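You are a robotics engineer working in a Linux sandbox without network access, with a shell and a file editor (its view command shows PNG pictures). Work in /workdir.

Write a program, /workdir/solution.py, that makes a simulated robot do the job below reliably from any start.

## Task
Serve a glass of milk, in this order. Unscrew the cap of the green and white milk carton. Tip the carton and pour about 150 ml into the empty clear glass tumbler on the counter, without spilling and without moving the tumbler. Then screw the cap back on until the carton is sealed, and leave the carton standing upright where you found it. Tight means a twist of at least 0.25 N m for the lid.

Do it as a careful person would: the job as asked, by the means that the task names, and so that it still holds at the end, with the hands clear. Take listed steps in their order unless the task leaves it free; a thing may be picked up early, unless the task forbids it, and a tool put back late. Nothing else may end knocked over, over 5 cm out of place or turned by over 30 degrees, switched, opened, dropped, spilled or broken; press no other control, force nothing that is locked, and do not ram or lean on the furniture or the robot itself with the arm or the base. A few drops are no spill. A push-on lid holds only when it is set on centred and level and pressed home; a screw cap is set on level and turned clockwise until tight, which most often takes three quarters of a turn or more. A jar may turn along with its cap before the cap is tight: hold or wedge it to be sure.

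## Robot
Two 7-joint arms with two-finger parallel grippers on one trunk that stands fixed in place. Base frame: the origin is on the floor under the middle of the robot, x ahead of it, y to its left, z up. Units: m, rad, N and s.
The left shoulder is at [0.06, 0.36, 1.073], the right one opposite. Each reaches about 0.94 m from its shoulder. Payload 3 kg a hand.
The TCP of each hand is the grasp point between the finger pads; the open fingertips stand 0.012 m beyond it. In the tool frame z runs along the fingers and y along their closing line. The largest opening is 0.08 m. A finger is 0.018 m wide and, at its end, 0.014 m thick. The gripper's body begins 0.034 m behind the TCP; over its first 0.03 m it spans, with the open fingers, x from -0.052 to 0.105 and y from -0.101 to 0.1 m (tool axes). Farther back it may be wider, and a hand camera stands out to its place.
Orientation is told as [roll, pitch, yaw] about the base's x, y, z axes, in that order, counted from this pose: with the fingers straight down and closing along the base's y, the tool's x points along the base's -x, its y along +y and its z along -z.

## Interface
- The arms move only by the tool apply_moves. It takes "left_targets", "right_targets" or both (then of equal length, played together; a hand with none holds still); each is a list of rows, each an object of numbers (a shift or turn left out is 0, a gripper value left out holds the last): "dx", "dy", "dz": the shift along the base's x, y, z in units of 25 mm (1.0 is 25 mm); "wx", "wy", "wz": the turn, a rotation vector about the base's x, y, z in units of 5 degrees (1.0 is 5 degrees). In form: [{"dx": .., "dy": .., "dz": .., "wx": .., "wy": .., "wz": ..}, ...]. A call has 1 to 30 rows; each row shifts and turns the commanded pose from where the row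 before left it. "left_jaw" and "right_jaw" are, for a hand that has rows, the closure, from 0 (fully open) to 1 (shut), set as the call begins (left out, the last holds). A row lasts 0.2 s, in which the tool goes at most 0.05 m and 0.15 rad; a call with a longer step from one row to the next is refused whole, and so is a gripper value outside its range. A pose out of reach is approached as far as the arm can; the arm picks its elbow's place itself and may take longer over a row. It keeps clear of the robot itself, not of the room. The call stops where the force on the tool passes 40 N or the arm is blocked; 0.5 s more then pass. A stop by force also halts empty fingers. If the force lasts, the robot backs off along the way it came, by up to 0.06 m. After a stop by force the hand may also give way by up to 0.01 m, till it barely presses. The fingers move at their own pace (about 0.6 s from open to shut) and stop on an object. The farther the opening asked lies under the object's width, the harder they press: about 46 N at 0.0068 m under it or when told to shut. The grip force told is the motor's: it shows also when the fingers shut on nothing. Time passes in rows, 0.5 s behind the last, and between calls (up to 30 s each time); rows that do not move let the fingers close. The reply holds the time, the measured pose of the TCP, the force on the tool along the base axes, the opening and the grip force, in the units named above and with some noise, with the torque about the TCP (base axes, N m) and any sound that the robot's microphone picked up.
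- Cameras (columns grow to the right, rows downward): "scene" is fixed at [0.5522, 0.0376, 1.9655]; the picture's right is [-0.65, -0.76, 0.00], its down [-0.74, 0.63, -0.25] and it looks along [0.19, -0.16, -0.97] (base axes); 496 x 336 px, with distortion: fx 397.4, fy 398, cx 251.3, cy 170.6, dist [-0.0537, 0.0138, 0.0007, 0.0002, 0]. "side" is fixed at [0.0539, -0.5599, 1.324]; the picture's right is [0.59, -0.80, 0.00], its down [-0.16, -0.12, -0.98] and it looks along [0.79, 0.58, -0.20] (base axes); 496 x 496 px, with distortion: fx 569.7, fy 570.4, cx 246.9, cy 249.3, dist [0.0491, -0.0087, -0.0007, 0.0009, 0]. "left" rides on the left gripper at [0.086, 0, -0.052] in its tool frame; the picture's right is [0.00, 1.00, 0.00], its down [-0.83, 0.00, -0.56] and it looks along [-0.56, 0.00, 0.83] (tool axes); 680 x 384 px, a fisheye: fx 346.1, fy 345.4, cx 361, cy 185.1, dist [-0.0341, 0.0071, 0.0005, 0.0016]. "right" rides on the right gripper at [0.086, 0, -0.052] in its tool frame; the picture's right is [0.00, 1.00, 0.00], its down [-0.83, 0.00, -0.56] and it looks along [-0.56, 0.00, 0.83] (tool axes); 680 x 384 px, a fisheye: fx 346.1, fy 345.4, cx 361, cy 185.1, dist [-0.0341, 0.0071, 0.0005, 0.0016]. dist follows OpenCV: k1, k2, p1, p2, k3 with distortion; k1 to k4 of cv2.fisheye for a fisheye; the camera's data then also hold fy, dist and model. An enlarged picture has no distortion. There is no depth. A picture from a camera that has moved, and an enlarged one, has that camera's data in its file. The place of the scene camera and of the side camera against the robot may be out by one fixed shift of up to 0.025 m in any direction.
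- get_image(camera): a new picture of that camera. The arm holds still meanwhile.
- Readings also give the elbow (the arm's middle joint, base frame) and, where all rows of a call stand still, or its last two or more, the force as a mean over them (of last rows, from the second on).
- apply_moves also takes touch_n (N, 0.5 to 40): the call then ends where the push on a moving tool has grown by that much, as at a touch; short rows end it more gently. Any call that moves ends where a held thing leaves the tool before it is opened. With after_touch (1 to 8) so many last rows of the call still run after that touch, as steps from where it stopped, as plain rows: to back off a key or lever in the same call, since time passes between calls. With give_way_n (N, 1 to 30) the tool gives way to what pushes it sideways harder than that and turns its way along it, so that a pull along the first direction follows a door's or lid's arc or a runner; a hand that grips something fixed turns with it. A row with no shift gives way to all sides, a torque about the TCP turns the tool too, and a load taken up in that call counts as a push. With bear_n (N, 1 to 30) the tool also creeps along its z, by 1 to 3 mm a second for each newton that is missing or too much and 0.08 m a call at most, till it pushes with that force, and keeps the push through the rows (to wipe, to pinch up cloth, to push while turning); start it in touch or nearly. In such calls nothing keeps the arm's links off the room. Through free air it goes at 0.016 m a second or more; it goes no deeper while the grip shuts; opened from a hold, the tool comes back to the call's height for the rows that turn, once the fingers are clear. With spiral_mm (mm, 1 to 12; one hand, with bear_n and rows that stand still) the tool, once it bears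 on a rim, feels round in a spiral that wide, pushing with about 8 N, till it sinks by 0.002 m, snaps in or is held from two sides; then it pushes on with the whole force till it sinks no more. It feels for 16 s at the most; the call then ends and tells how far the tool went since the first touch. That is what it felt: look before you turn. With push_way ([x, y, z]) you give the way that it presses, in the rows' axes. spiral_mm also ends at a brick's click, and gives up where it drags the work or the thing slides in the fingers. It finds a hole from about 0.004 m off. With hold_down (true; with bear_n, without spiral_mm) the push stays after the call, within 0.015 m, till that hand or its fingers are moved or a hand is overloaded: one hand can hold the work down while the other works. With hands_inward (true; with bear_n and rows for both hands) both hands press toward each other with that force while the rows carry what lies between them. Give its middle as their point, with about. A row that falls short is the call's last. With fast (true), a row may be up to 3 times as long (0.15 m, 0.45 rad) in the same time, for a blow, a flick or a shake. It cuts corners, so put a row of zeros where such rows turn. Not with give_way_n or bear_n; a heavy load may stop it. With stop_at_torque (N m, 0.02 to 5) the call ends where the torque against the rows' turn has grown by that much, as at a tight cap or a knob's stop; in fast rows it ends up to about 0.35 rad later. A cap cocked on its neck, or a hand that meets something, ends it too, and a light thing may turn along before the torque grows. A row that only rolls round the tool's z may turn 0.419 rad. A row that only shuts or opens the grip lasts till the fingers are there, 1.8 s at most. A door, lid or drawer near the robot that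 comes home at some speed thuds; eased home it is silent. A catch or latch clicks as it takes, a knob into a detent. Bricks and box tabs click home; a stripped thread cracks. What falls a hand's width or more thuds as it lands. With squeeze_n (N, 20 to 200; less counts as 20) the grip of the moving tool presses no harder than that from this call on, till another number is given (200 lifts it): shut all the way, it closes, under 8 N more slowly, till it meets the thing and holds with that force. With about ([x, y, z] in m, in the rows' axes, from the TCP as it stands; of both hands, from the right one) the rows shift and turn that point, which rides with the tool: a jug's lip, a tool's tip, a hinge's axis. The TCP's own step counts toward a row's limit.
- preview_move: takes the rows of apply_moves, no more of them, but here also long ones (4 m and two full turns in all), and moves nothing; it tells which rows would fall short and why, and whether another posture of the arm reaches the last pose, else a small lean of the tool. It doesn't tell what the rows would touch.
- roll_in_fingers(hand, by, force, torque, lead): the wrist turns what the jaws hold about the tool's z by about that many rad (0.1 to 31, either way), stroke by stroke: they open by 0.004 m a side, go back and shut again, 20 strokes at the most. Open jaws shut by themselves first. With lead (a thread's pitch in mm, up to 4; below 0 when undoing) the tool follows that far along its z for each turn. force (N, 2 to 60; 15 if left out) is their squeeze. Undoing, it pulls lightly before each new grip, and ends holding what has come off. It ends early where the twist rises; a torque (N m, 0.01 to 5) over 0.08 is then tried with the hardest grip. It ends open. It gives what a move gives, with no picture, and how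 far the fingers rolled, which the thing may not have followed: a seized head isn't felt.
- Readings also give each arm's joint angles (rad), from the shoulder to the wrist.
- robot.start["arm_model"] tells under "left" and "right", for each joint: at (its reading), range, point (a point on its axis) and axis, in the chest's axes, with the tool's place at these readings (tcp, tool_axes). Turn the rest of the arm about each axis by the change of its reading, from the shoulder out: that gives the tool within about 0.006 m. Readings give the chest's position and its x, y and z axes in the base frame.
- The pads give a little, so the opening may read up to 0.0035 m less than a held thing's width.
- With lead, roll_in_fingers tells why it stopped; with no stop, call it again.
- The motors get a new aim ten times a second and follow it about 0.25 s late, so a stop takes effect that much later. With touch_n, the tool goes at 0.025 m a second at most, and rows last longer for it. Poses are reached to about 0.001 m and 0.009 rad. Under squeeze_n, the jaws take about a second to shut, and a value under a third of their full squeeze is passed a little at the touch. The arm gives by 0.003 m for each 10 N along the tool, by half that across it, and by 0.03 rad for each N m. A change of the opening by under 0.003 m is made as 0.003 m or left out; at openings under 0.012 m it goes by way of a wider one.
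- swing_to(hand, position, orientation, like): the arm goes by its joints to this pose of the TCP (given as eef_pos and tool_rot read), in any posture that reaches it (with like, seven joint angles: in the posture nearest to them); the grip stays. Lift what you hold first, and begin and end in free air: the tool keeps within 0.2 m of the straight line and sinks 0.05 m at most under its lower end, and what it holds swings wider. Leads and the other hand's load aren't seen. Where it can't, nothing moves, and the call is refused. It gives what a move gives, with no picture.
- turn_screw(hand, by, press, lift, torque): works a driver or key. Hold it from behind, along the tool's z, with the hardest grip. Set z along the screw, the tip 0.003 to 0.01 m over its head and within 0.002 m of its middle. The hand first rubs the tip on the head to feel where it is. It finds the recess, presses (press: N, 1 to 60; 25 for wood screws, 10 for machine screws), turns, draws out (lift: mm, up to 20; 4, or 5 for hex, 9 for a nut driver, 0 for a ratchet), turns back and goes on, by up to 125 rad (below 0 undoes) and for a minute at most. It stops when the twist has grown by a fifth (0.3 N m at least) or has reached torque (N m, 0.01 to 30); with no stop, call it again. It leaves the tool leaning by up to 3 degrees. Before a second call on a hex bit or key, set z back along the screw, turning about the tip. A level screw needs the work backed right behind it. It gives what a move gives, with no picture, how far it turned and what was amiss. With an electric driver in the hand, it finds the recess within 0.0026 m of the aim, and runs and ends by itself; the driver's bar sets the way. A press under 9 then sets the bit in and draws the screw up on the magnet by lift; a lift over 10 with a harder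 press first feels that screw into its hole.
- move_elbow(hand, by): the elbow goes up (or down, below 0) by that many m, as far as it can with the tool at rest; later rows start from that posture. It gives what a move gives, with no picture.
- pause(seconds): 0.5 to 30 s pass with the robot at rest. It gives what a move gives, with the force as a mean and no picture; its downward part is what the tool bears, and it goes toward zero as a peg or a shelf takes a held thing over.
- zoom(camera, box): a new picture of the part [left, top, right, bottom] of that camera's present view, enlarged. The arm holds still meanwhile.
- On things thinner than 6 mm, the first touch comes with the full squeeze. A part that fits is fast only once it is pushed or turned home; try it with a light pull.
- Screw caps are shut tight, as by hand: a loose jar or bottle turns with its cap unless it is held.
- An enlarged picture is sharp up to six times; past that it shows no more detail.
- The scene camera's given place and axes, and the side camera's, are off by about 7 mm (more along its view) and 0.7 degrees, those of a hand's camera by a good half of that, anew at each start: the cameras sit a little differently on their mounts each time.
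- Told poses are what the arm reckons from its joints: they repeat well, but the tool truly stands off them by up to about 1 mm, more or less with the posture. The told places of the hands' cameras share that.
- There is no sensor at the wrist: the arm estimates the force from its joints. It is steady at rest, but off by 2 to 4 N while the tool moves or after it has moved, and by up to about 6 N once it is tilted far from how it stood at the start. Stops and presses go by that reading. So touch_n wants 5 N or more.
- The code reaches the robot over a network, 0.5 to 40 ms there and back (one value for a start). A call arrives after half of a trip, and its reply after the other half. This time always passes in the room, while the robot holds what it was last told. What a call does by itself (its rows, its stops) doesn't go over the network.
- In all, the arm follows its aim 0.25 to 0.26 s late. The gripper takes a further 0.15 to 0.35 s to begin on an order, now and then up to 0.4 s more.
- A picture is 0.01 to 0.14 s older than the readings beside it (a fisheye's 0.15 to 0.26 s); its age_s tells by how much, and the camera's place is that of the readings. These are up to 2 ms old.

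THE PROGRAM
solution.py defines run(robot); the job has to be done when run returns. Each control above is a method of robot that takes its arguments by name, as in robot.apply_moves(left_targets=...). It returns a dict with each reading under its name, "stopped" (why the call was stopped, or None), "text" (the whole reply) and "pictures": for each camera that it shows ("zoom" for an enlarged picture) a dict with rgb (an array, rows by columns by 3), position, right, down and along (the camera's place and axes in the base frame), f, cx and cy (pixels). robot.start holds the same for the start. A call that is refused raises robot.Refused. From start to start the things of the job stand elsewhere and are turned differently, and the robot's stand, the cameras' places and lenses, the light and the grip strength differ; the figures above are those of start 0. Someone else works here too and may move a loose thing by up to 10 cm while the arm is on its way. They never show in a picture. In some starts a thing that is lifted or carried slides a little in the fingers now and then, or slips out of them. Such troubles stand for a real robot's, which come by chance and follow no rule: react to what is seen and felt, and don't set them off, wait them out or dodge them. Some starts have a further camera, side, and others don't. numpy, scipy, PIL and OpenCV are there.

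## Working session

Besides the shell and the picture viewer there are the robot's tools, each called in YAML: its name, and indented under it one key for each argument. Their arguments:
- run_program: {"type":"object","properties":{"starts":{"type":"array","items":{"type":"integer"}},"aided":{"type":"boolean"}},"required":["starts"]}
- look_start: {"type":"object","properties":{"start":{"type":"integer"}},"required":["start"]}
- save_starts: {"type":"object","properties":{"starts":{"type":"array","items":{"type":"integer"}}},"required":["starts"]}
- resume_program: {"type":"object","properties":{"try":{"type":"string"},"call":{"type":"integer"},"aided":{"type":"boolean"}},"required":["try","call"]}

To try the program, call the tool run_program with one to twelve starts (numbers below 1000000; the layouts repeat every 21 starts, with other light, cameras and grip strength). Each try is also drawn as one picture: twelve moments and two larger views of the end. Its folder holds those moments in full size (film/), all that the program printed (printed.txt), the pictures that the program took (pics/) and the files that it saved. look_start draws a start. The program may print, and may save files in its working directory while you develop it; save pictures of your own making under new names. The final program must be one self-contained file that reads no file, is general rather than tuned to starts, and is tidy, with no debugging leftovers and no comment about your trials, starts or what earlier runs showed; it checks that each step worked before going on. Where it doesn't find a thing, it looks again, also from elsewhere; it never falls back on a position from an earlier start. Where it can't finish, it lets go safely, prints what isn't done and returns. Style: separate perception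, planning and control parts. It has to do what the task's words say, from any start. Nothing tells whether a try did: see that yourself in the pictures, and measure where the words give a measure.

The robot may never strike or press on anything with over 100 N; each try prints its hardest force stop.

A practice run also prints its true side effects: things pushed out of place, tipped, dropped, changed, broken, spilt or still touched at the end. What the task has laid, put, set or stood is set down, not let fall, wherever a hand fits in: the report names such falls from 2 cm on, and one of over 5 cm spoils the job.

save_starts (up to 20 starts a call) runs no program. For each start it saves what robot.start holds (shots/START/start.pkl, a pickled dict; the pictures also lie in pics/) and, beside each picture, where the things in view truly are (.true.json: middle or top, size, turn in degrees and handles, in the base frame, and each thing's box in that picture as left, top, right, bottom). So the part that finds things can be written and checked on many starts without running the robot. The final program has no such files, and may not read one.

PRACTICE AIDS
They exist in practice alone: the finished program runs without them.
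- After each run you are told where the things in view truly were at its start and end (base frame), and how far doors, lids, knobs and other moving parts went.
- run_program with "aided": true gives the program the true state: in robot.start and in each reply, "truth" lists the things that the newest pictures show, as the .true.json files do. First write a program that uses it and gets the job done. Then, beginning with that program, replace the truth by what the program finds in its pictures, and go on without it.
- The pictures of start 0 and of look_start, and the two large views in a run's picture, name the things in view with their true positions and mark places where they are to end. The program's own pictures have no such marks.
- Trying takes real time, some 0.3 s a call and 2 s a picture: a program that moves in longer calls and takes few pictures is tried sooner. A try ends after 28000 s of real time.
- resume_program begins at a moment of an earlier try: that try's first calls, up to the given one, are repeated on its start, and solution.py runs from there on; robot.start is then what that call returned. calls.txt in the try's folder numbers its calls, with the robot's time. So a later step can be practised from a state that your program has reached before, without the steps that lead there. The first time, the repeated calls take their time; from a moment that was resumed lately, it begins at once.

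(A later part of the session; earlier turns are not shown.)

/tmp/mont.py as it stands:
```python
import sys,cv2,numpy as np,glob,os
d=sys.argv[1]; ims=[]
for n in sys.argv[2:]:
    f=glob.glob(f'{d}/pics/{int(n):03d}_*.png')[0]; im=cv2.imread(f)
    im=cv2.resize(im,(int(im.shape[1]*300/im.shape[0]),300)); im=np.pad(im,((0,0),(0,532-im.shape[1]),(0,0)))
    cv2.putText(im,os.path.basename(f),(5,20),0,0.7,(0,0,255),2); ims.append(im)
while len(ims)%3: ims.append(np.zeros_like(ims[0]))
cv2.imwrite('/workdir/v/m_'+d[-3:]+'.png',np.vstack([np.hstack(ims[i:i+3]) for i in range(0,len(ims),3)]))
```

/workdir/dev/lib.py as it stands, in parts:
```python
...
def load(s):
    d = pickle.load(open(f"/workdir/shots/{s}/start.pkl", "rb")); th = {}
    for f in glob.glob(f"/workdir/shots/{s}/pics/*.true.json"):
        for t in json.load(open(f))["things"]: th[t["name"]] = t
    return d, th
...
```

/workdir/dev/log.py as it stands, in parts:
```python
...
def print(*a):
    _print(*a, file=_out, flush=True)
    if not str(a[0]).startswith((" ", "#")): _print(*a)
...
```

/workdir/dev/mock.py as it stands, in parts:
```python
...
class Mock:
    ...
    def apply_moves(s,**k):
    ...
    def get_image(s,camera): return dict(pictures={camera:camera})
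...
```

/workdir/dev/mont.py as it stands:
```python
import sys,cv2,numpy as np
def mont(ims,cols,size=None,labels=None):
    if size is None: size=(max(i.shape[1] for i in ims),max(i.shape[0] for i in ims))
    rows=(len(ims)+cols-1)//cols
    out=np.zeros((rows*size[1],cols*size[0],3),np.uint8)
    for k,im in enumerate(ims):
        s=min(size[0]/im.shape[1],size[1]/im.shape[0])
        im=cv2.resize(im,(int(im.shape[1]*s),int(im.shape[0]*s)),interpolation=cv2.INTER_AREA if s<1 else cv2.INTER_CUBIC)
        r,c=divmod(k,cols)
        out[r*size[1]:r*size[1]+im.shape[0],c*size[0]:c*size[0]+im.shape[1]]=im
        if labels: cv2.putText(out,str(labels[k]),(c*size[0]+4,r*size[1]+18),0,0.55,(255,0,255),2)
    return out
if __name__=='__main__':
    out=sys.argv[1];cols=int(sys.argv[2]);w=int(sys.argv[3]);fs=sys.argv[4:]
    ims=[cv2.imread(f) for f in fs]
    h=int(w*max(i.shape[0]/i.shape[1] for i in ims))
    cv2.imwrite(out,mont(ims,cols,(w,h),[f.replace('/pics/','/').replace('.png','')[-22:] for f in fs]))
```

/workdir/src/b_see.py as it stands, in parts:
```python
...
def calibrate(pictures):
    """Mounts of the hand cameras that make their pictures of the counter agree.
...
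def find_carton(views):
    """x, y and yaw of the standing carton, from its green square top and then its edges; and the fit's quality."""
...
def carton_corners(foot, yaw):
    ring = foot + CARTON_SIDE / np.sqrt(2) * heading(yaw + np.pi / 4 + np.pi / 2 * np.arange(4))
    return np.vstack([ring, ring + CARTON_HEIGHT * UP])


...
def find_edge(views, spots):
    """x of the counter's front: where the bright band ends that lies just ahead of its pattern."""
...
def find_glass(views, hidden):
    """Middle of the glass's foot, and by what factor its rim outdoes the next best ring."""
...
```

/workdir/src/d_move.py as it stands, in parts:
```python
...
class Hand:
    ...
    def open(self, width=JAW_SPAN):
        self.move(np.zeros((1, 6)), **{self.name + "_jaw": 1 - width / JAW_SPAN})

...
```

View /workdir/runs/042_start235/film.png

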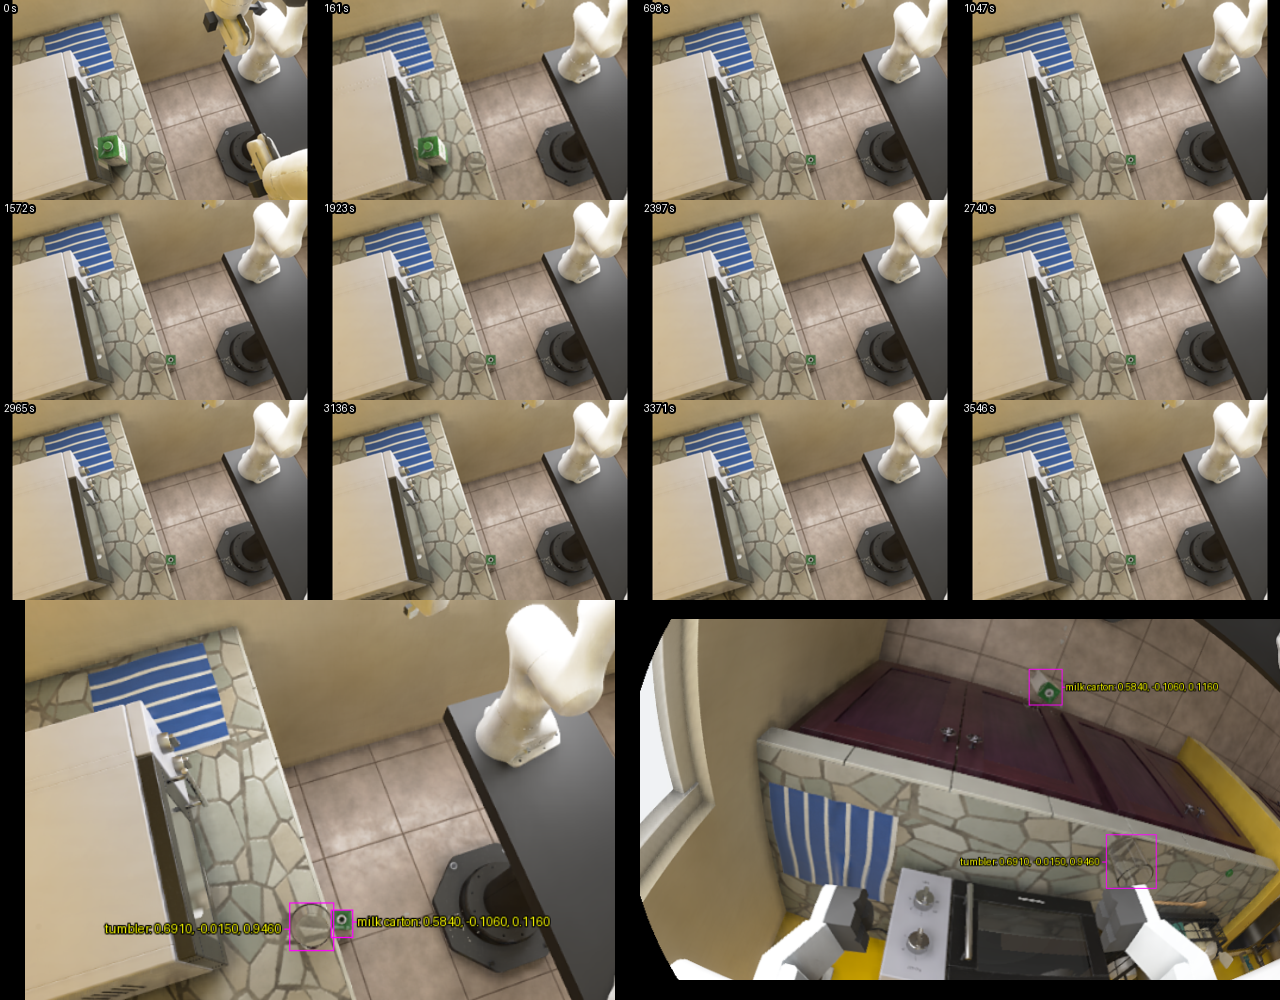

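```bash
cd /workdir/runs; sed -n 125,300p 042_start235/calls.txt | awk '{printf "%s:%s:%s ", $1,$2,substr($4,1,4)}'; echo; ls 042_start235/pics | grep png | sort -n | sed -n 60,125p | tr '\n' ' '; python /tmp/mont.py 042_start235 3 5 7 10 13 15 20 23 25 28 30 39
```

```text
125:251.3:appl 126:251.3:get_ 127:257.6:appl 128:257.7:get_ 129:260.0:appl 130:260.0:get_ 131:266.2:appl 132:267.6:swin 133:277.0:appl 134:277.7:appl 135:277.7:get_ 136:279.9:appl 137:279.9:get_ 138:281.9:appl 139:281.9:get_ 140:284.6:appl 141:284.6:get_ 142:291.0:appl 143:291.0:get_ 144:293.3:appl 145:293.4:get_ 146:299.5:appl 147:300.7:swin 148:302.9:appl 149:302.9:get_ 150:304.8:appl 151:304.8:get_ 152:307.6:appl 153:307.6:get_ 154:313.9:appl 155:313.9:get_ 156:316.3:appl 157:316.3:get_ 158:322.5:appl 159:323.6:swin 160:337.6:appl 161:340.9:swin 162:343.2:appl 163:345.0:appl 164:347.3:appl 165:349.1:appl 166:350.1:appl 167:352.4:appl 168:355.3:appl 169:358.8:swin 170:359.5:appl 171:360.2:appl 172:360.2:get_ 173:362.6:appl 174:362.6:get_ 175:364.6:appl 176:364.6:get_ 177:367.3:appl 178:367.4:get_ 179:373.9:appl 180:373.9:get_ 181:376.2:appl 182:376.3:get_ 183:382.4:appl 184:383.8:swin 185:386.1:appl 186:386.2:get_ 187:388.1:appl 188:388.1:get_ 189:390.9:appl 190:390.9:get_ 191:397.2:appl 192:397.3:get_ 193:399.6:appl 194:399.6:get_ 195:405.8:appl 196:407.2:swin 197:417.6:appl 198:418.3:appl 199:418.3:get_ 200:420.4:appl 201:420.5:get_ 202:422.4:appl 203:422.4:get_ 204:425.2:appl 205:425.2:get_ 206:431.6:appl 207:431.6:get_ 208:433.9:appl 209:433.9:get_ 210:440.1:appl 211:441.3:swin 212:443.4:appl 213:443.4:get_ 214:445.4:appl 215:445.4:get_ 216:448.1:appl 217:448.1:get_ 218:454.5:appl 219:454.5:get_ 220:456.9:appl 221:456.9:get_ 222:463.0:appl 223:464.2:swin 224:475.3:appl 225:478.4:swin 226:480.7:appl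 227:482.4:appl 228:484.7:appl 229:486.4:appl 230:486.4:get_ 231:487.8:appl 232:487.9:get_ 233:489.1:appl 234:490.9:appl 235:490.9:get_ 236:494.8:appl 237:494.8:get_ 238:496.8:appl 239:496.9:get_ 240:498.3:appl 241:501.9:appl 242:501.9:get_ 243:506.1:appl 244:506.2:get_ 245:511.7:appl 246:511.8:get_ 247:511.8:get_ 248:514.5:appl 249:516.6:appl 250:546.9:roll 251:548.8:appl 252:549.8:appl 253:553.5:appl 254:555.9:appl 255:557.4:appl 256:560.1:appl 257:561.2:appl 258:562.6:appl 259:562.6:get_ 260:563.4:appl 261:565.0:appl 262:568.0:appl 263:571.0:appl 264:571.0:get_ 265:572.8:appl 266:572.8:get_ 267:574.4:appl 268:574.4:get_ 269:576.0:appl 270:577.5:appl 271:580.6:appl 272:581.5:appl 273:583.3:appl 274:586.3:swin 275:587.0:appl 276:587.8:appl 277:587.8:get_ 278:590.1:appl 279:590.2:get_ 280:592.1:appl 281:592.1:get_ 282:594.9:appl 283:594.9:get_ 284:601.2:appl 285:601.2:get_ 286:603.6:appl 287:603.6:get_ 288:609.8:appl 289:611.0:swin 290:613.3:appl 291:613.4:get_ 292:615.3:appl 293:615.3:get_ 294:618.1:appl 295:618.1:get_ 296:624.4:appl 297:624.4:get_ 298:626.8:appl 299:626.8:get_ 300:632.9:appl 
178_right.png 180_right.png 183_right.png 185_right.png 202_scene.png 204_left.png 206_left.png 208_left.png 210_left.png 212_left.png 217_right.png 219_right.png 221_right.png 223_right.png 225_right.png 231_scene.png 233_left.png 235_left.png 237_left.png 239_left.png 241_left.png 246_right.png 248_right.png 250_right.png 252_right.png 254_right.png 264_right.png 266_right.png 269_right.png 271_right.png 273_right.png 277_right.png 279_left.png 281_left.png 282_right.png 295_left.png 300_left.png 302_left.png 304_right.png 314_scene.png 316_left.png 318_left.png 320_left.png 322_left.png 324_left.png 328_right.png 330_right.png 332_right.png 335_right.png 337_right.png 342_scene.png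 344_left.png 346_left.png 348_left.png 350_left.png 352_left.png 356_right.png 358_right.png 360_right.png 363_right.png 365_right.png 370_scene.png 372_left.png 374_left.png 376_left.png 378_left.png 
```

View /workdir/v/m_235.png

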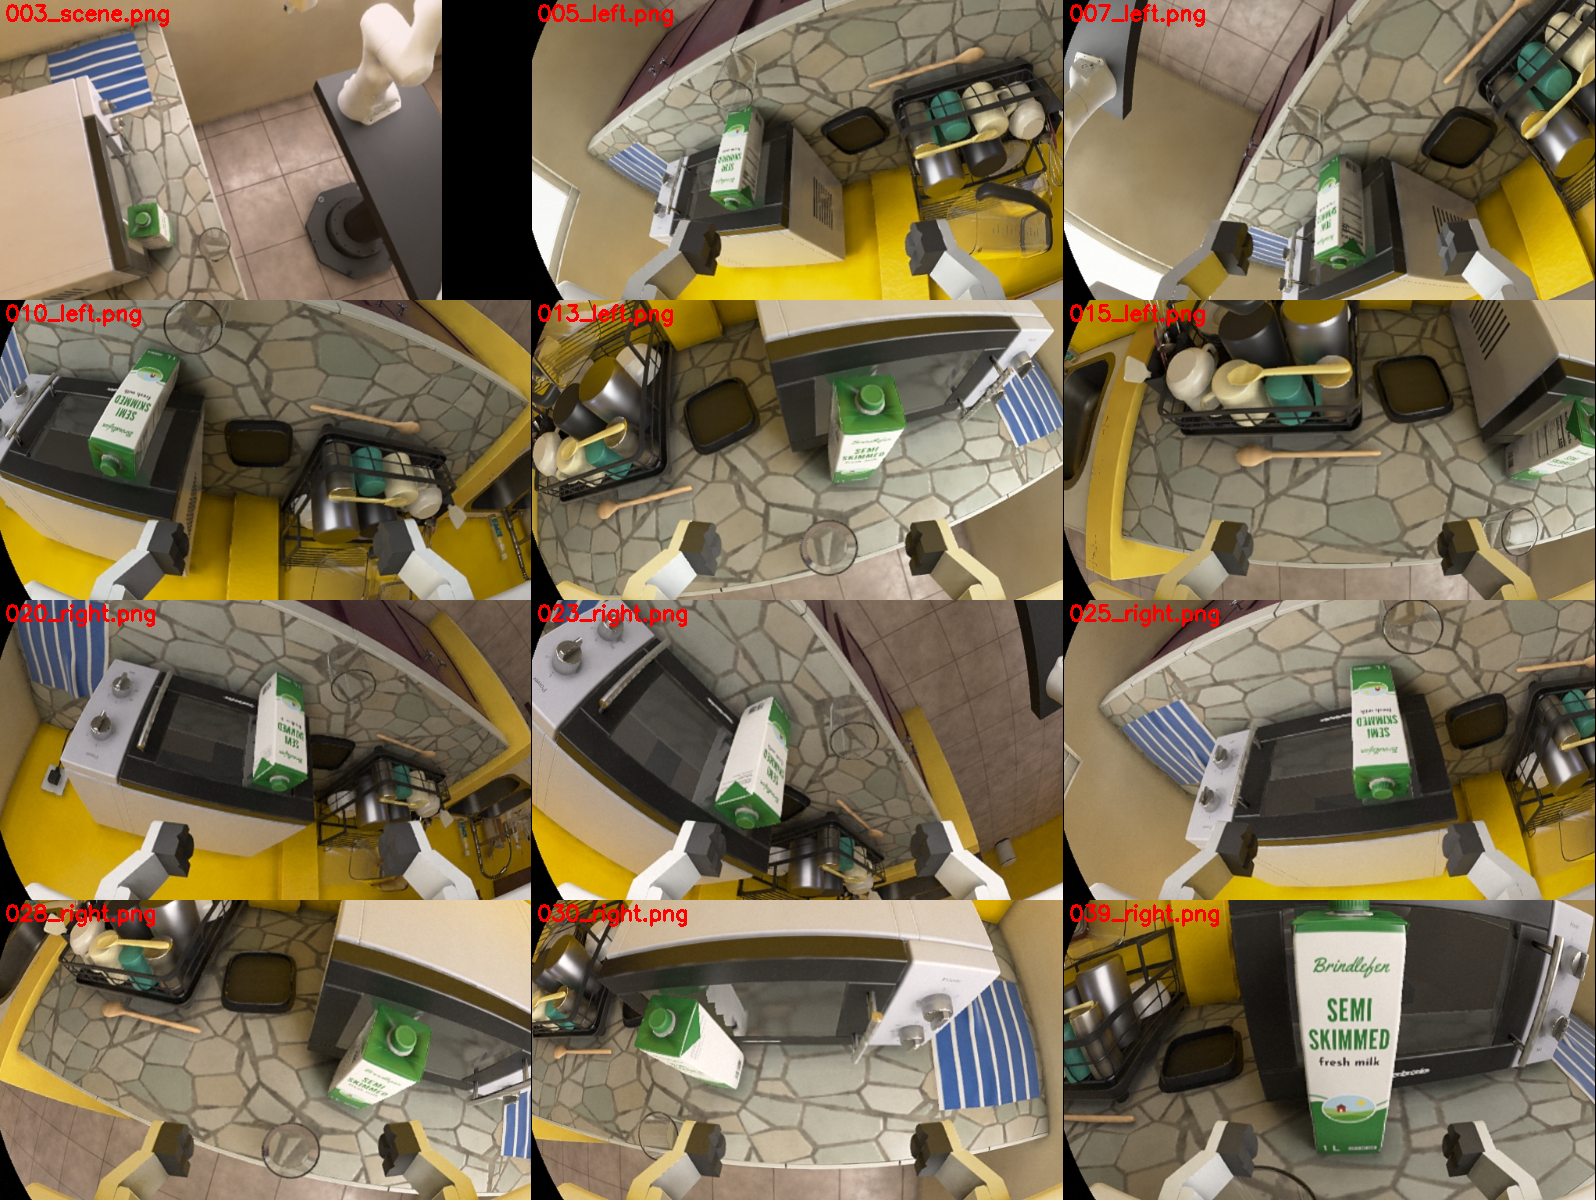

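```bash
cd /workdir/runs; python /tmp/mont.py 042_start235 264 266 269 271 273 277 279 281 282 295 302 304; cd ../dev; cat > t61.py <<'E'
import sys,json,glob,os
from lib import *
d='042_start235'
def pic(n):
    f=glob.glob(f'/workdir/runs/{d}/pics/{n:03d}_*.png')[0]; j=json.load(open(f[:-3]+'json'))
    j['rgb']=cv2.imread(f)[...,::-1].copy(); return os.path.basename(f)[4:-4],j
for ns in ([5,7,10,13,15,20,23,25,28,30],[55,57,60,63,65,70,73,75,78,80],[89,91,93,96,98,103,105,107,110,112],[233,235,237,239,241,246,248,250,252,254]):
    mounts,views,spots=calibrate([pic(n) for n in ns])
    c,q=find_carton(views); g,m=find_glass(views,carton_corners(np.r_[c[:2],.9],c[2]))
    print(len(spots),np.round(mounts['left']*1000,1),np.round(mounts['right']*1000,1),c,q,g,m,find_edge(views,spots),flush=True)
for n in (39,264,266,269,271,273,304): print(n,{k:v for k,v in pic(n)[1].items() if k in('position','along','right')})
E
python t61.py
```

```text
2107 [ 2.5  0.1 -2.6  4.1 -6.8  7.6] [-0.9 -0.3 -2.5  0.2 -2.4 -2.1] [ 0.823 -0.092 -0.17 ] 0.5842168 [ 0.691 -0.015  0.9  ] 4.944738 0.649999999999996
2219 [ 2.6 -0.2 -1.5  3.  -5.6  8.3] [-1.3 -0.6 -1.7 -0.9 -3.5 -0.8] [ 0.824 -0.091 -0.288] 0.3283133 [ 0.691 -0.015  0.9  ] 4.440359 0.649999999999996
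2381 [ 2.   0.1 -3.2  4.3 -5.1  6.5] [-1.  -0.7 -3.1  0.2 -1.6 -2.9] [ 0.823 -0.09  -0.175] 0.3829206 [ 0.69  -0.014  0.9  ] 4.8811617 0.649999999999996
2489 [ 2.3 -0.4 -1.2  2.2 -5.6  7.8] [-0.9 -1.1 -2.1 -1.2 -2.9 -0.4] [ 0.823 -0.091 -0.276] 0.32370257 [ 0.691 -0.015  0.9  ] 4.9041095 0.649999999999996
39 {'position': [0.6389, -0.0611, 1.1396], 'right': [-0.1667, -0.986, -0.0036], 'along': [0.8169, -0.1361, -0.5604]}
264 {'position': [0.7669, -0.0752, 1.1396], 'right': [-0.271, -0.9625, -0.0017], 'along': [0.7958, -0.223, -0.563]}
266 {'position': [0.7678, -0.0756, 1.1586], 'right': [-0.2729, -0.962, -0.0014], 'along': [0.7938, -0.2243, -0.5654]}
269 {'position': [0.748, -0.1247, 1.1598], 'right': [-0.2711, -0.9625, -0.0003], 'along': [0.7903, -0.2225, -0.571]}
271 {'position': [0.5296, -0.1255, 1.1592], 'right': [-0.271, -0.9626, 0.0001], 'along': [0.7903, -0.2226, -0.5708]}
273 {'position': [0.5297, -0.0453, 1.1592], 'right': [-0.2714, -0.9625, 0.0001], 'along': [0.7904, -0.223, -0.5706]}
304 {'position': [0.5319, -0.0877, 1.1585], 'right': [-0.3422, -0.9397, 0.0013], 'along': [0.7692, -0.2809, -0.5741]}
```

View /workdir/v/m_235.png

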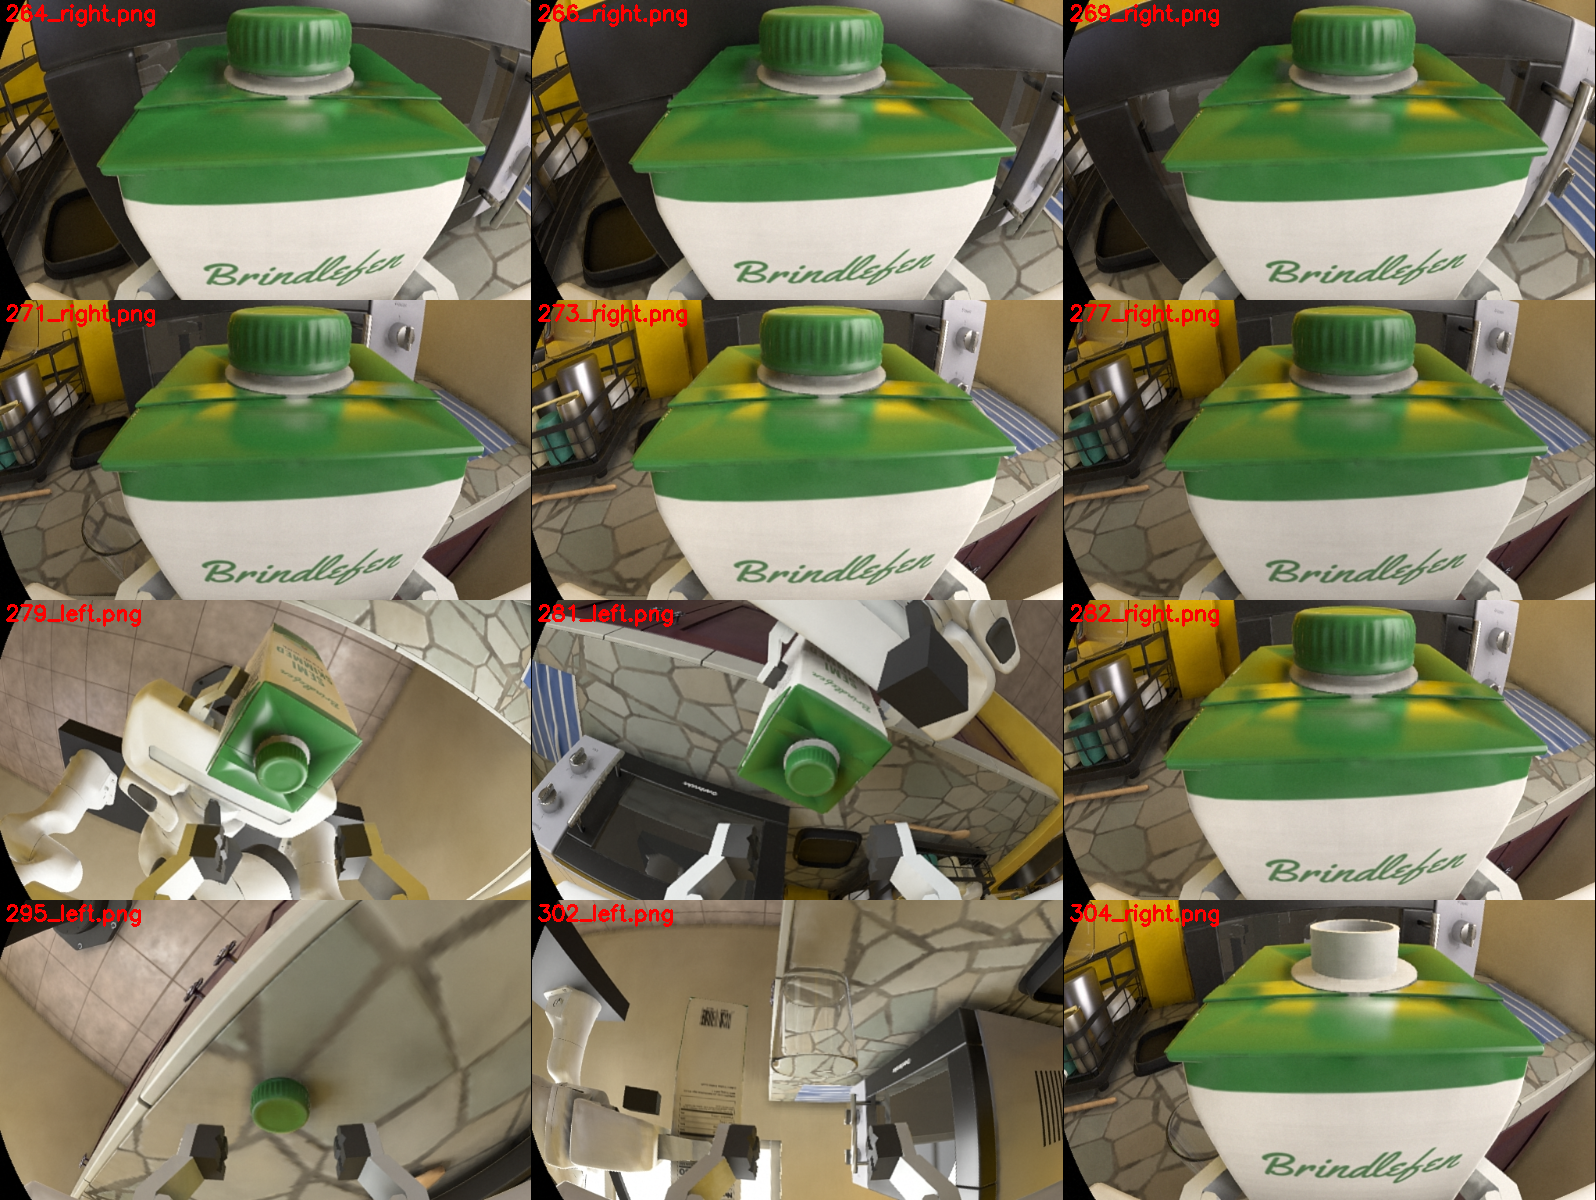

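```bash
cd /workdir; cp solution.py /tmp/solution_c31c.py; cat > solution.py <<'E'
def run(robot):
    s = robot.start
    print({k: v for k, v in s.items() if k.startswith("right") or k in ("clock", "stopped")})
    r = robot.get_image(camera="right")
    print([t for t in r.get("truth") or [] if "carton" in t["name"]])
    for jaw in (1.0, 0.0, 1.0):
        r = robot.apply_moves(right_targets=[{}], right_jaw=jaw)
        print(jaw, r["right_width"], r["right_finger_force"], r["right_contact_force"], r["right_moment"], r["right_eef_pos"], r["stopped"])
        r = robot.get_image(camera="right")
        print([(t["centre"], t["yaw"], t["tilt"]) for t in r.get("truth") or [] if "carton" in t["name"]])
E
cd runs; python /tmp/mont.py 042_start235 10 60 93 25 75 107 28 78 110
```

```text
(no output)
```

resume_program:
  try: "042_start235"
  call: 37
  aided: true

```text
start 235: the program ran to its end; ended at 78 s after 7 calls; force stops 0; side effects: milk carton broken; milk carton is still touched; picture: runs/043_start235/film.png
truly, at the start (base frame, m): milk carton middle [0.823, -0.092, 1.016], turned 81.0 degrees; tumbler middle [0.691, -0.015, 0.946], turned 76.0 degrees
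truly, at the end (base frame, m): milk carton middle [0.823, -0.091, 1.016], turned 80.0 degrees; tumbler middle [0.691, -0.015, 0.946], turned 76.0 degrees; lid middle [0.823, -0.091, 1.131], turned 80.0 degrees; microwave door middle [0.878, -0.174, 1.041], turned to 0.0 degrees (shut 0.0, open 100.0); microwave turntable middle [1.043, -0.182, 0.948], turned to 0.0 degrees (shut 0.0, open 90.0); black pitcher lid middle [0.99, 0.125, 0.91], turned -78.0 degrees; microwave power dial middle [0.85, -0.403, 1.094], turned to 180.0 degrees (shut 0.0, open 180.0); microwave timer dial middle [0.85, -0.403, 0.997], turned to 0.0 degrees (shut 0.0, open 300.0); steel tumbler middle [0.928, 0.278, 0.999], turned -90.0 degrees; steel canister middle [1.021, 0.305, 1.021], turned -90.0 degrees
truly, parts that move: microwave door turns from 0 (shut) to 100 (open) degrees: 0 at the start, 0 to 0 on the way, 0 at the end; microwave power dial turns from 0 (shut) to 180 (open) degrees: 180 at the start, 180 to 180 on the way, 180 at the end; microwave timer dial turns from 0 (shut) to 300 (open) degrees: 0 at the start, 0 to 0 on the way, 0 at the end; microwave turntable turns from 0 (shut) to 90 (open) degrees: 0 at the start, 0 to 0 on the way, 0 at the end
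{'stopped': None, 'clock': 74.5, 'right_eef_pos': [0.8173, -0.09, 1.0541], 'right_tool_rot': [-0.784, 1.567, 2.189], 'right_contact_force': [-2.5, 1.3, 5.6], 'right_mean force': [-1.73, 1.32, 4.06], 'right_moment': [0.12, 0.85, 0.2], 'right_width': 0.0621, 'right_finger_force': 58.0, 'right_joint angles': [0.709, 0.62, -0.344, 1.606, -2.194, 0.742, -0.555], 'right_elbow': [0.2659, -0.2211, 1.2849], "right joints allow a turn about the tool's z of": [2.793, -3.316]}
[{'name': 'milk carton', 'centre': [0.823, -0.091, 1.017], 'size': [0.069, 0.069, 0.233], 'yaw': 80.0, 'tilt': 0, 'foot_top_z': [0.9, 1.133]}]
1.0 0.0621 57.5 [-2.5, 1.3, 5.6] [0.13, 0.83, 0.2] [0.8173, -0.09, 1.0541] None
[([0.823, -0.091, 1.017], 80.0, 0)]
0.0 0.0801 0.1 [0.2, 2.4, 2.6] [0.15, 0.81, 0.11] [0.8172, -0.0902, 1.0529] None
[([0.823, -0.091, 1.016], 80.0, 0)]
1.0 0.0621 57.2 [0.1, 2.5, 2.8] [0.16, 0.83, 0.13] [0.8172, -0.0902, 1.0531] None
[([0.823, -0.091, 1.016], 80.0, 0)]
```

View /workdir/v/m_235.png

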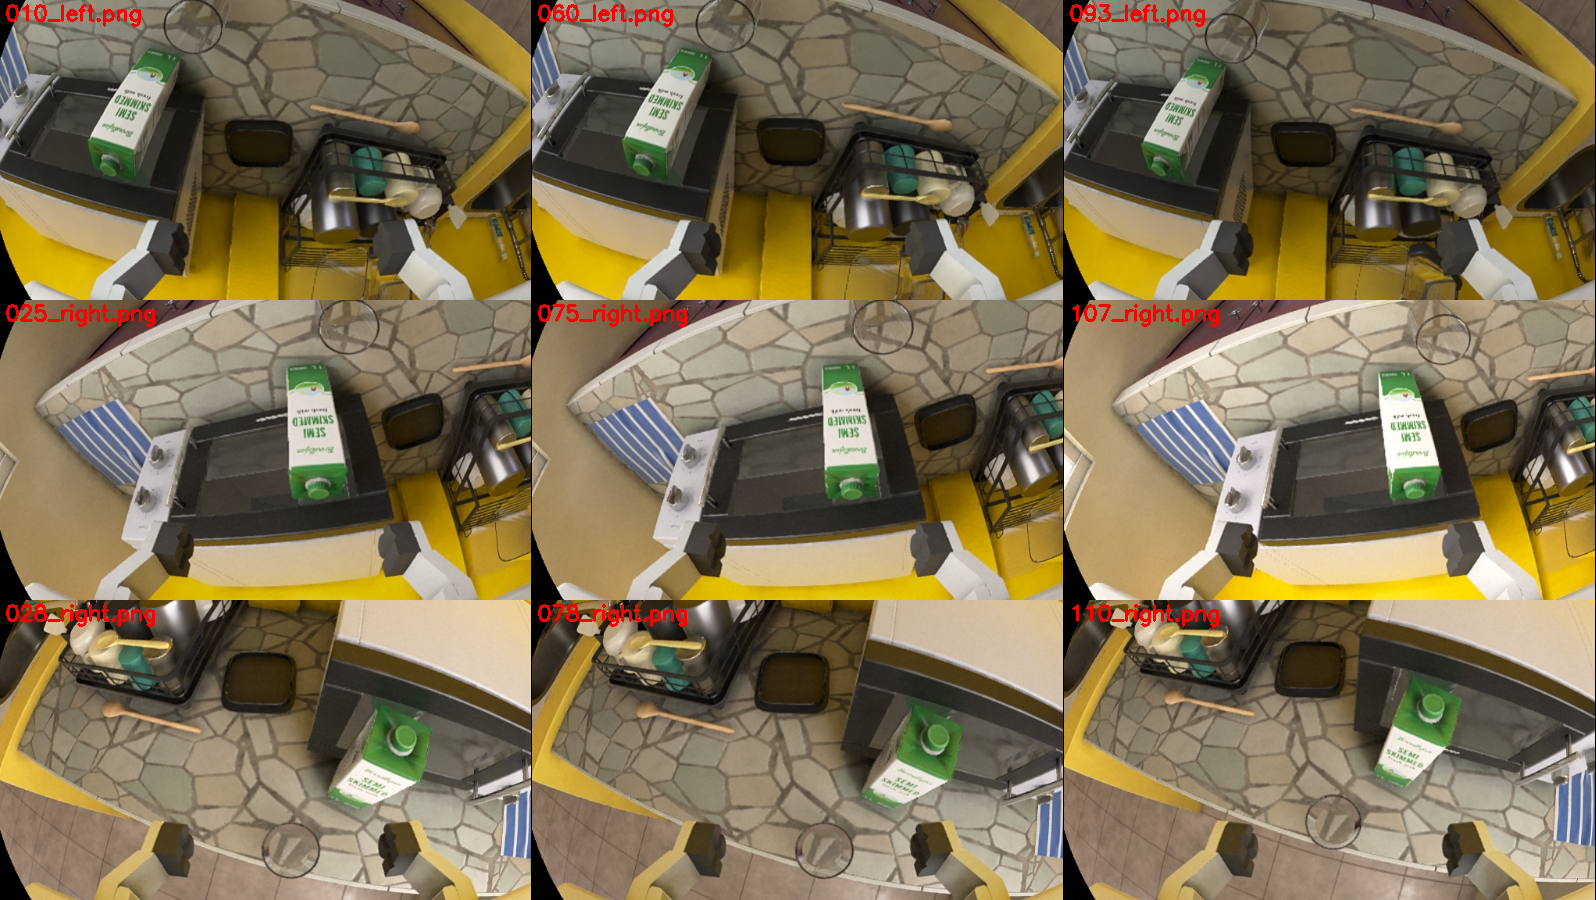

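```bash
cd /workdir; grep -h -E "\] shut (left|right) 0\.0[5-7]" runs/*/log.txt | awk '{print $NF, $(NF-1)}' | sort -n | awk '{printf "%s/%s ", $1,$2}'; echo; grep -l "squeeze" runs/*/solution.py | tr '\n' ' '; cat > solution.py <<'E'
def run(robot):
    s = robot.start
    for n in range(24, 66, 3):
        r = robot.apply_moves(right_targets=[{}], right_jaw=1.0, squeeze_n=n)
        print(n, r["right_width"], r["right_finger_force"], r["clock"], r["stopped"], [l for l in r["text"].split("\n") if not l.startswith(("left", "right", "chest", "clock"))])
        if r["right_width"] < 0.064: break
E
```

```text
42.5/0.0666 42.7/0.0666 42.8/0.0665 42.8/0.0666 42.9/0.0666 42.9/0.0666 43.1/0.0667 43.2/0.0665 43.2/0.0666 43.2/0.0666 43.3/0.0669 43.4/0.0665 43.5/0.0665 43.6/0.0666 43.7/0.0667 43.8/0.0666 43.8/0.0666 43.9/0.0666 44.0/0.0665 44.0/0.0666 44.0/0.0666 44.4/0.0665 44.4/0.0666 44.5/0.0664 44.5/0.0666 44.5/0.0666 44.5/0.0669 44.6/0.0665 44.7/0.0666 44.7/0.0666 44.8/0.0666 44.9/0.0666 45.0/0.0666 45.0/0.0666 45.0/0.0666 45.1/0.0664 45.2/0.0666 45.2/0.0666 45.2/0.0666 45.3/0.0665 45.3/0.0666 45.3/0.0666 45.5/0.0663 45.8/0.0666 45.9/0.0663 45.9/0.0666 46.0/0.0666 46.1/0.0665 46.1/0.0667 46.3/0.0666 46.6/0.0665 46.7/0.0661 46.7/0.0665 46.8/0.0665 46.9/0.0667 47.0/0.0665 47.0/0.0667 47.2/0.0666 47.3/0.066 47.9/0.066 48.0/0.0665 48.1/0.0666 48.7/0.0639 48.7/0.0664 48.8/0.0665 49.1/0.0657 49.5/0.0666 49.6/0.0665 49.9/0.0667 50.3/0.0666 50.6/0.0667 50.7/0.0663 50.8/0.0667 50.9/0.0663 50.9/0.0663 50.9/0.0663 50.9/0.0665 50.9/0.0671 51.0/0.0663 51.0/0.0667 51.2/0.0665 51.2/0.0667 51.5/0.0664 51.5/0.0665 51.5/0.0665 51.6/0.064 51.7/0.0665 51.7/0.0665 51.7/0.0665 51.8/0.0664 52.0/0.0663 52.0/0.0663 52.2/0.0664 52.2/0.0665 52.3/0.0664 52.4/0.0664 53.9/0.0665 53.9/0.0665 54.0/0.0665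 54.2/0.065 54.5/0.0664 54.7/0.0653 54.9/0.0659 55.6/0.0663 56.2/0.065 56.7/0.0664 56.9/0.0659 57.1/0.0664 57.4/0.0664 57.9/0.0664 58.2/0.0659 58.3/0.0664 59.8/0.0661 59.8/0.0661 59.8/0.0661 59.8/0.0663 59.8/0.0663 59.9/0.066 59.9/0.0663 60.1/0.0663 60.2/0.066 60.3/0.0663 60.4/0.0661 60.8/0.0662 60.9/0.0662 
runs/014_start26/solution.py runs/015_start26/solution.py runs/016_start26/solution.py runs/017_start26/solution.py runs/018_start26/solution.py runs/019_start24/solution.py runs/019_start25/solution.py runs/019_start28/solution.py runs/019_start29/solution.py runs/019_start31/solution.py runs/019_start33/solution.py runs/020_start24/solution.py runs/021_start24/solution.py runs/022_start24/solution.py runs/023_start24/solution.py runs/024_start29/solution.py runs/025_start33/solution.py runs/026_start23/solution.py runs/027_start27/solution.py runs/028_start24/solution.py runs/029_start24/solution.py runs/030_start33/solution.py runs/031_start42/solution.py runs/031_start51/solution.py runs/031_start53/solution.py runs/031_start55/solution.py runs/031_start56/solution.py runs/031_start57/solution.py runs/031_start58/solution.py runs/031_start59/solution.py runs/031_start60/solution.py runs/031_start61/solution.py runs/031_start62/solution.py runs/032_start56/solution.py runs/033_start53/solution.py runs/033_start58/solution.py runs/033_start61/solution.py runs/033_start62/solution.py runs/034_start64/solution.py runs/034_start65/solution.py runs/034_start66/solution.py runs/034_start67/solution.py runs/034_start68/solution.py runs/034_start69/solution.py runs/034_start70/solution.py runs/034_start71/solution.py runs/034_start72/solution.py runs/034_start73/solution.py runs/034_start75/solution.py runs/034_start77/solution.py runs/035_start58/solution.py runs/035_start67/solution.py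 runs/035_start69/solution.py runs/036_start10018/solution.py runs/036_start1009/solution.py runs/036_start11019/solution.py runs/036_start12020/solution.py runs/036_start2010/solution.py runs/036_start3011/solution.py runs/036_start4012/solution.py runs/036_start5013/solution.py runs/036_start6014/solution.py runs/036_start7015/solution.py runs/036_start8016/solution.py runs/036_start9017/solution.py runs/037_start200/solution.py runs/037_start201/solution.py runs/037_start202/solution.py runs/037_start203/solution.py runs/037_start204/solution.py runs/037_start205/solution.py runs/037_start206/solution.py runs/037_start207/solution.py runs/037_start208/solution.py runs/037_start209/solution.py runs/037_start210/solution.py runs/037_start212/solution.py runs/039_start213/solution.py runs/039_start214/solution.py runs/039_start215/solution.py runs/039_start216/solution.py runs/039_start217/solution.py runs/039_start218/solution.py runs/039_start219/solution.py runs/039_start220/solution.py runs/039_start221/solution.py runs/039_start222/solution.py runs/039_start223/solution.py runs/039_start224/solution.py runs/040_start203/solution.py runs/040_start207/solution.py runs/040_start219/solution.py runs/040_start221/solution.py runs/041_start214/solution.py runs/041_start216/solution.py runs/041_start219/solution.py runs/041_start224/solution.py runs/042_start225/solution.py runs/042_start226/solution.py runs/042_start227/solution.py runs/042_start228/solution.py runs/042_start229/solution.py runs/042_start230/solution.py runs/042_start231/solution.py runs/042_start232/solution.py runs/042_start233/solution.py runs/042_start234/solution.py runs/042_start235/solution.py runs/042_start236/solution.py 
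```

resume_program:
  try: "042_start235"
  call: 36
  aided: true

```text
start 235: the program ran to its end; ended at 84 s after 11 calls; force stops 0; side effects: milk carton is still touched; picture: runs/044_start235/film.png
truly, at the start (base frame, m): milk carton middle [0.823, -0.092, 1.016], turned 81.0 degrees; tumbler middle [0.691, -0.015, 0.946], turned 76.0 degrees
truly, at the end (base frame, m): milk carton middle [0.823, -0.091, 1.017], turned 81.0 degrees; tumbler middle [0.691, -0.015, 0.946], turned 76.0 degrees; lid middle [0.823, -0.091, 1.131], turned 81.0 degrees; microwave door middle [0.878, -0.174, 1.041], turned to 0.0 degrees (shut 0.0, open 100.0); microwave turntable middle [1.043, -0.182, 0.948], turned to 0.0 degrees (shut 0.0, open 90.0); black pitcher lid middle [0.99, 0.125, 0.91], turned -78.0 degrees; microwave power dial middle [0.85, -0.403, 1.094], turned to 180.0 degrees (shut 0.0, open 180.0); microwave timer dial middle [0.85, -0.403, 0.997], turned to 0.0 degrees (shut 0.0, open 300.0); steel tumbler middle [0.928, 0.278, 0.999], turned -90.0 degrees; steel canister middle [1.021, 0.305, 1.021], turned -90.0 degrees
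truly, parts that move: microwave door turns from 0 (shut) to 100 (open) degrees: 0 at the start, 0 to 0 on the way, 0 at the end; microwave power dial turns from 0 (shut) to 180 (open) degrees: 180 at the start, 180 to 180 on the way, 180 at the end; microwave timer dial turns from 0 (shut) to 300 (open) degrees: 0 at the start, 0 to 0 on the way, 0 at the end; microwave turntable turns from 0 (shut) to 90 (open) degrees: 0 at the start, 0 to 0 on the way, 0 at the end
24 0.0672 22.3 74.4 None []
27 0.067 27.7 75.6 None []
30 0.067 27.9 76.4 None []
33 0.0668 34.0 77.6 None []
36 0.0668 34.0 78.3 None []
39 0.0668 33.8 79.0 None []
42 0.0668 33.9 79.8 None []
45 0.0668 33.9 80.5 None []
48 0.0665 44.8 81.7 None []
51 0.0665 44.9 82.4 None []
54 0.0639 53.7 83.7 None []
```

```bash
cd /workdir; ls; wc -l src/*; cat dev/build.sh; cat src/a_head.py
```

```text
dev
pics
runs
shots
solution.py
src
src_bak_1
src_bak_2
start0
v
  128 src/a_head.py
  460 src/b_see.py
  472 src/c_plan.py
  114 src/d_move.py
  471 src/e_job.py
 1645 total
#!/bin/bash
cd /workdir; python - "$@" <<'P'
import glob,sys
parts=[open(f).read().strip('\n') for f in sorted(glob.glob('src/*.py'))]
s='\n\n\n'.join(parts)+'\n'
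for f in sys.argv[1:]: s+=open(f).read()
open('solution.py','w').write(s)
P
python -m pyflakes solution.py 2>/dev/null || python -c "import ast;ast.parse(open('solution.py').read())"; wc solution.py
"""Serve a glass of milk with two arms.

One hand (the holder) takes the carton by its sides and keeps it to the end.  The other
(the helper) unscrews the cap, sets it on the counter, watches the level in the glass
through its camera while the holder pours, and screws the cap on again.

A pose is [x, y, z, yaw, pitch, spin]: from fingers straight down, the tool is pitched
forward, then turned about the vertical, and spun about its own z.
"""
import contextlib
import itertools
import time
import warnings
from dataclasses import dataclass, replace

import cv2
import numpy as np
from scipy import ndimage, optimize
from scipy.spatial.transform import Rotation

# The things of the job (m, ml, N m).
COUNTER_Z = 0.900
WORKTOP = (0.56, -0.50), (1.04, 0.50)   # corners of the region within reach that is searched
EDGE_BAND = 0.007           # width of the bright band along the counter's front
FREE_DEPTH = 0.165          # strip along the counter's front that no handle or knob reaches
APPLIANCE_DEPTH = 0.215     # from the counter's front to the appliances on it
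APPLIANCE_TOP = 1.20
CARTON_SIDE = 0.068
CARTON_ROUNDING = 0.003
CARTON_HEIGHT = 0.2215
SHOULDER_HEIGHT = 0.219
NECK_HEIGHT = 0.233
NECK_RADIUS = 0.0107
FLANGE_DROP = 0.011         # from the neck's top down to the rim of the white flange
FLANGE_RADIUS = 0.0155
CAP_TOP = 0.236
CAP_SKIRT = 0.008           # from the neck's top down to the rim of the shut cap
CAP_HEIGHT = 0.011
CAP_RADIUS = 0.013
THREAD_PITCH_MM = 3.0
GLASS_HEIGHT = 0.092
GLASS_RADIUS = 0.040
GLASS_FLOOR = 0.0115
GLASS_ML_PER_M = 3550.0     # milk that the glass takes for its level to rise
RIM_HEIGHT = 0.091
RIM_RADIUS = 0.0387
WANTED_ML = 150.0
SEALED_TORQUE = 0.25

# The robot.
HANDS = ("left", "right")
SIDE = {"left": 1.0, "right": -1.0}
OTHER = {"left": "right", "right": "left"}
JAW_SPAN = 0.080
EYE_IN_TOOL = np.array([0.086, 0.0, -0.052])
EYE_LEAN = np.radians(34.1)
FINGERS_DOWN = np.diag([-1.0, 1.0, -1.0])
UP = np.array([0.0, 0.0, 1.0])


class Trouble(Exception):
    """A step that could not be done."""


class Slipped(Trouble):
    """A held thing has left the fingers of a hand, or sits too badly in them to go on."""

    def __init__(self, hand):
        super().__init__(f"what the {hand} hand held has slipped")
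        self.hand = hand


# ----------------------------------------------------------------------------- geometry

def unit(v):
    return v / np.linalg.norm(v, axis=-1, keepdims=True)


def heading(angle):
    angle = np.asarray(angle, float)
    return np.stack([np.cos(angle), np.sin(angle), np.zeros_like(angle)], -1)


def wrapped(angle, period=2 * np.pi):
    return (angle + period / 2) % period - period / 2


def turn(vector):
    return Rotation.from_rotvec(vector).as_matrix()


def turn_between(start, end):
    return Rotation.from_matrix(end @ np.swapaxes(start, -1, -2)).as_rotvec()


def nearest_rotation(matrix):
    u, _, vt = np.linalg.svd(matrix)
    return u @ vt


def pose_axes(pose):
    pose = np.asarray(pose, float)
    angles = pose[..., 3:].reshape(-1, 3) * [1, -1, -1]
    return (Rotation.from_euler("ZYZ", angles).as_matrix() @ FINGERS_DOWN).reshape(pose.shape[:-1] + (3, 3))


def in_base(pose, points):
    """Base-frame places of tool-frame points, for any number of poses."""
    pose = np.asarray(pose, float)
    return pose[..., None, :3] + np.atleast_2d(points) @ np.swapaxes(pose_axes(pose), -1, -2)


def shifted(pose, by):
    return np.asarray(pose, float) + np.concatenate([by, np.zeros(3)])


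def circle(centre, radius, count=48):
    return np.asarray(centre, float) + radius * heading(np.arange(count) * 2 * np.pi / count)


def between(waypoints, steps):
    """Poses along the legs of a path (or of a batch of paths), without its first pose."""
    waypoints = np.asarray(waypoints, float)
    share = np.arange(1, steps + 1)[:, None] / steps
    legs = waypoints[..., :-1, None, :] + share * np.diff(waypoints, axis=-2)[..., None, :]
    return legs.reshape(waypoints.shape[:-2] + (-1, 6))
```

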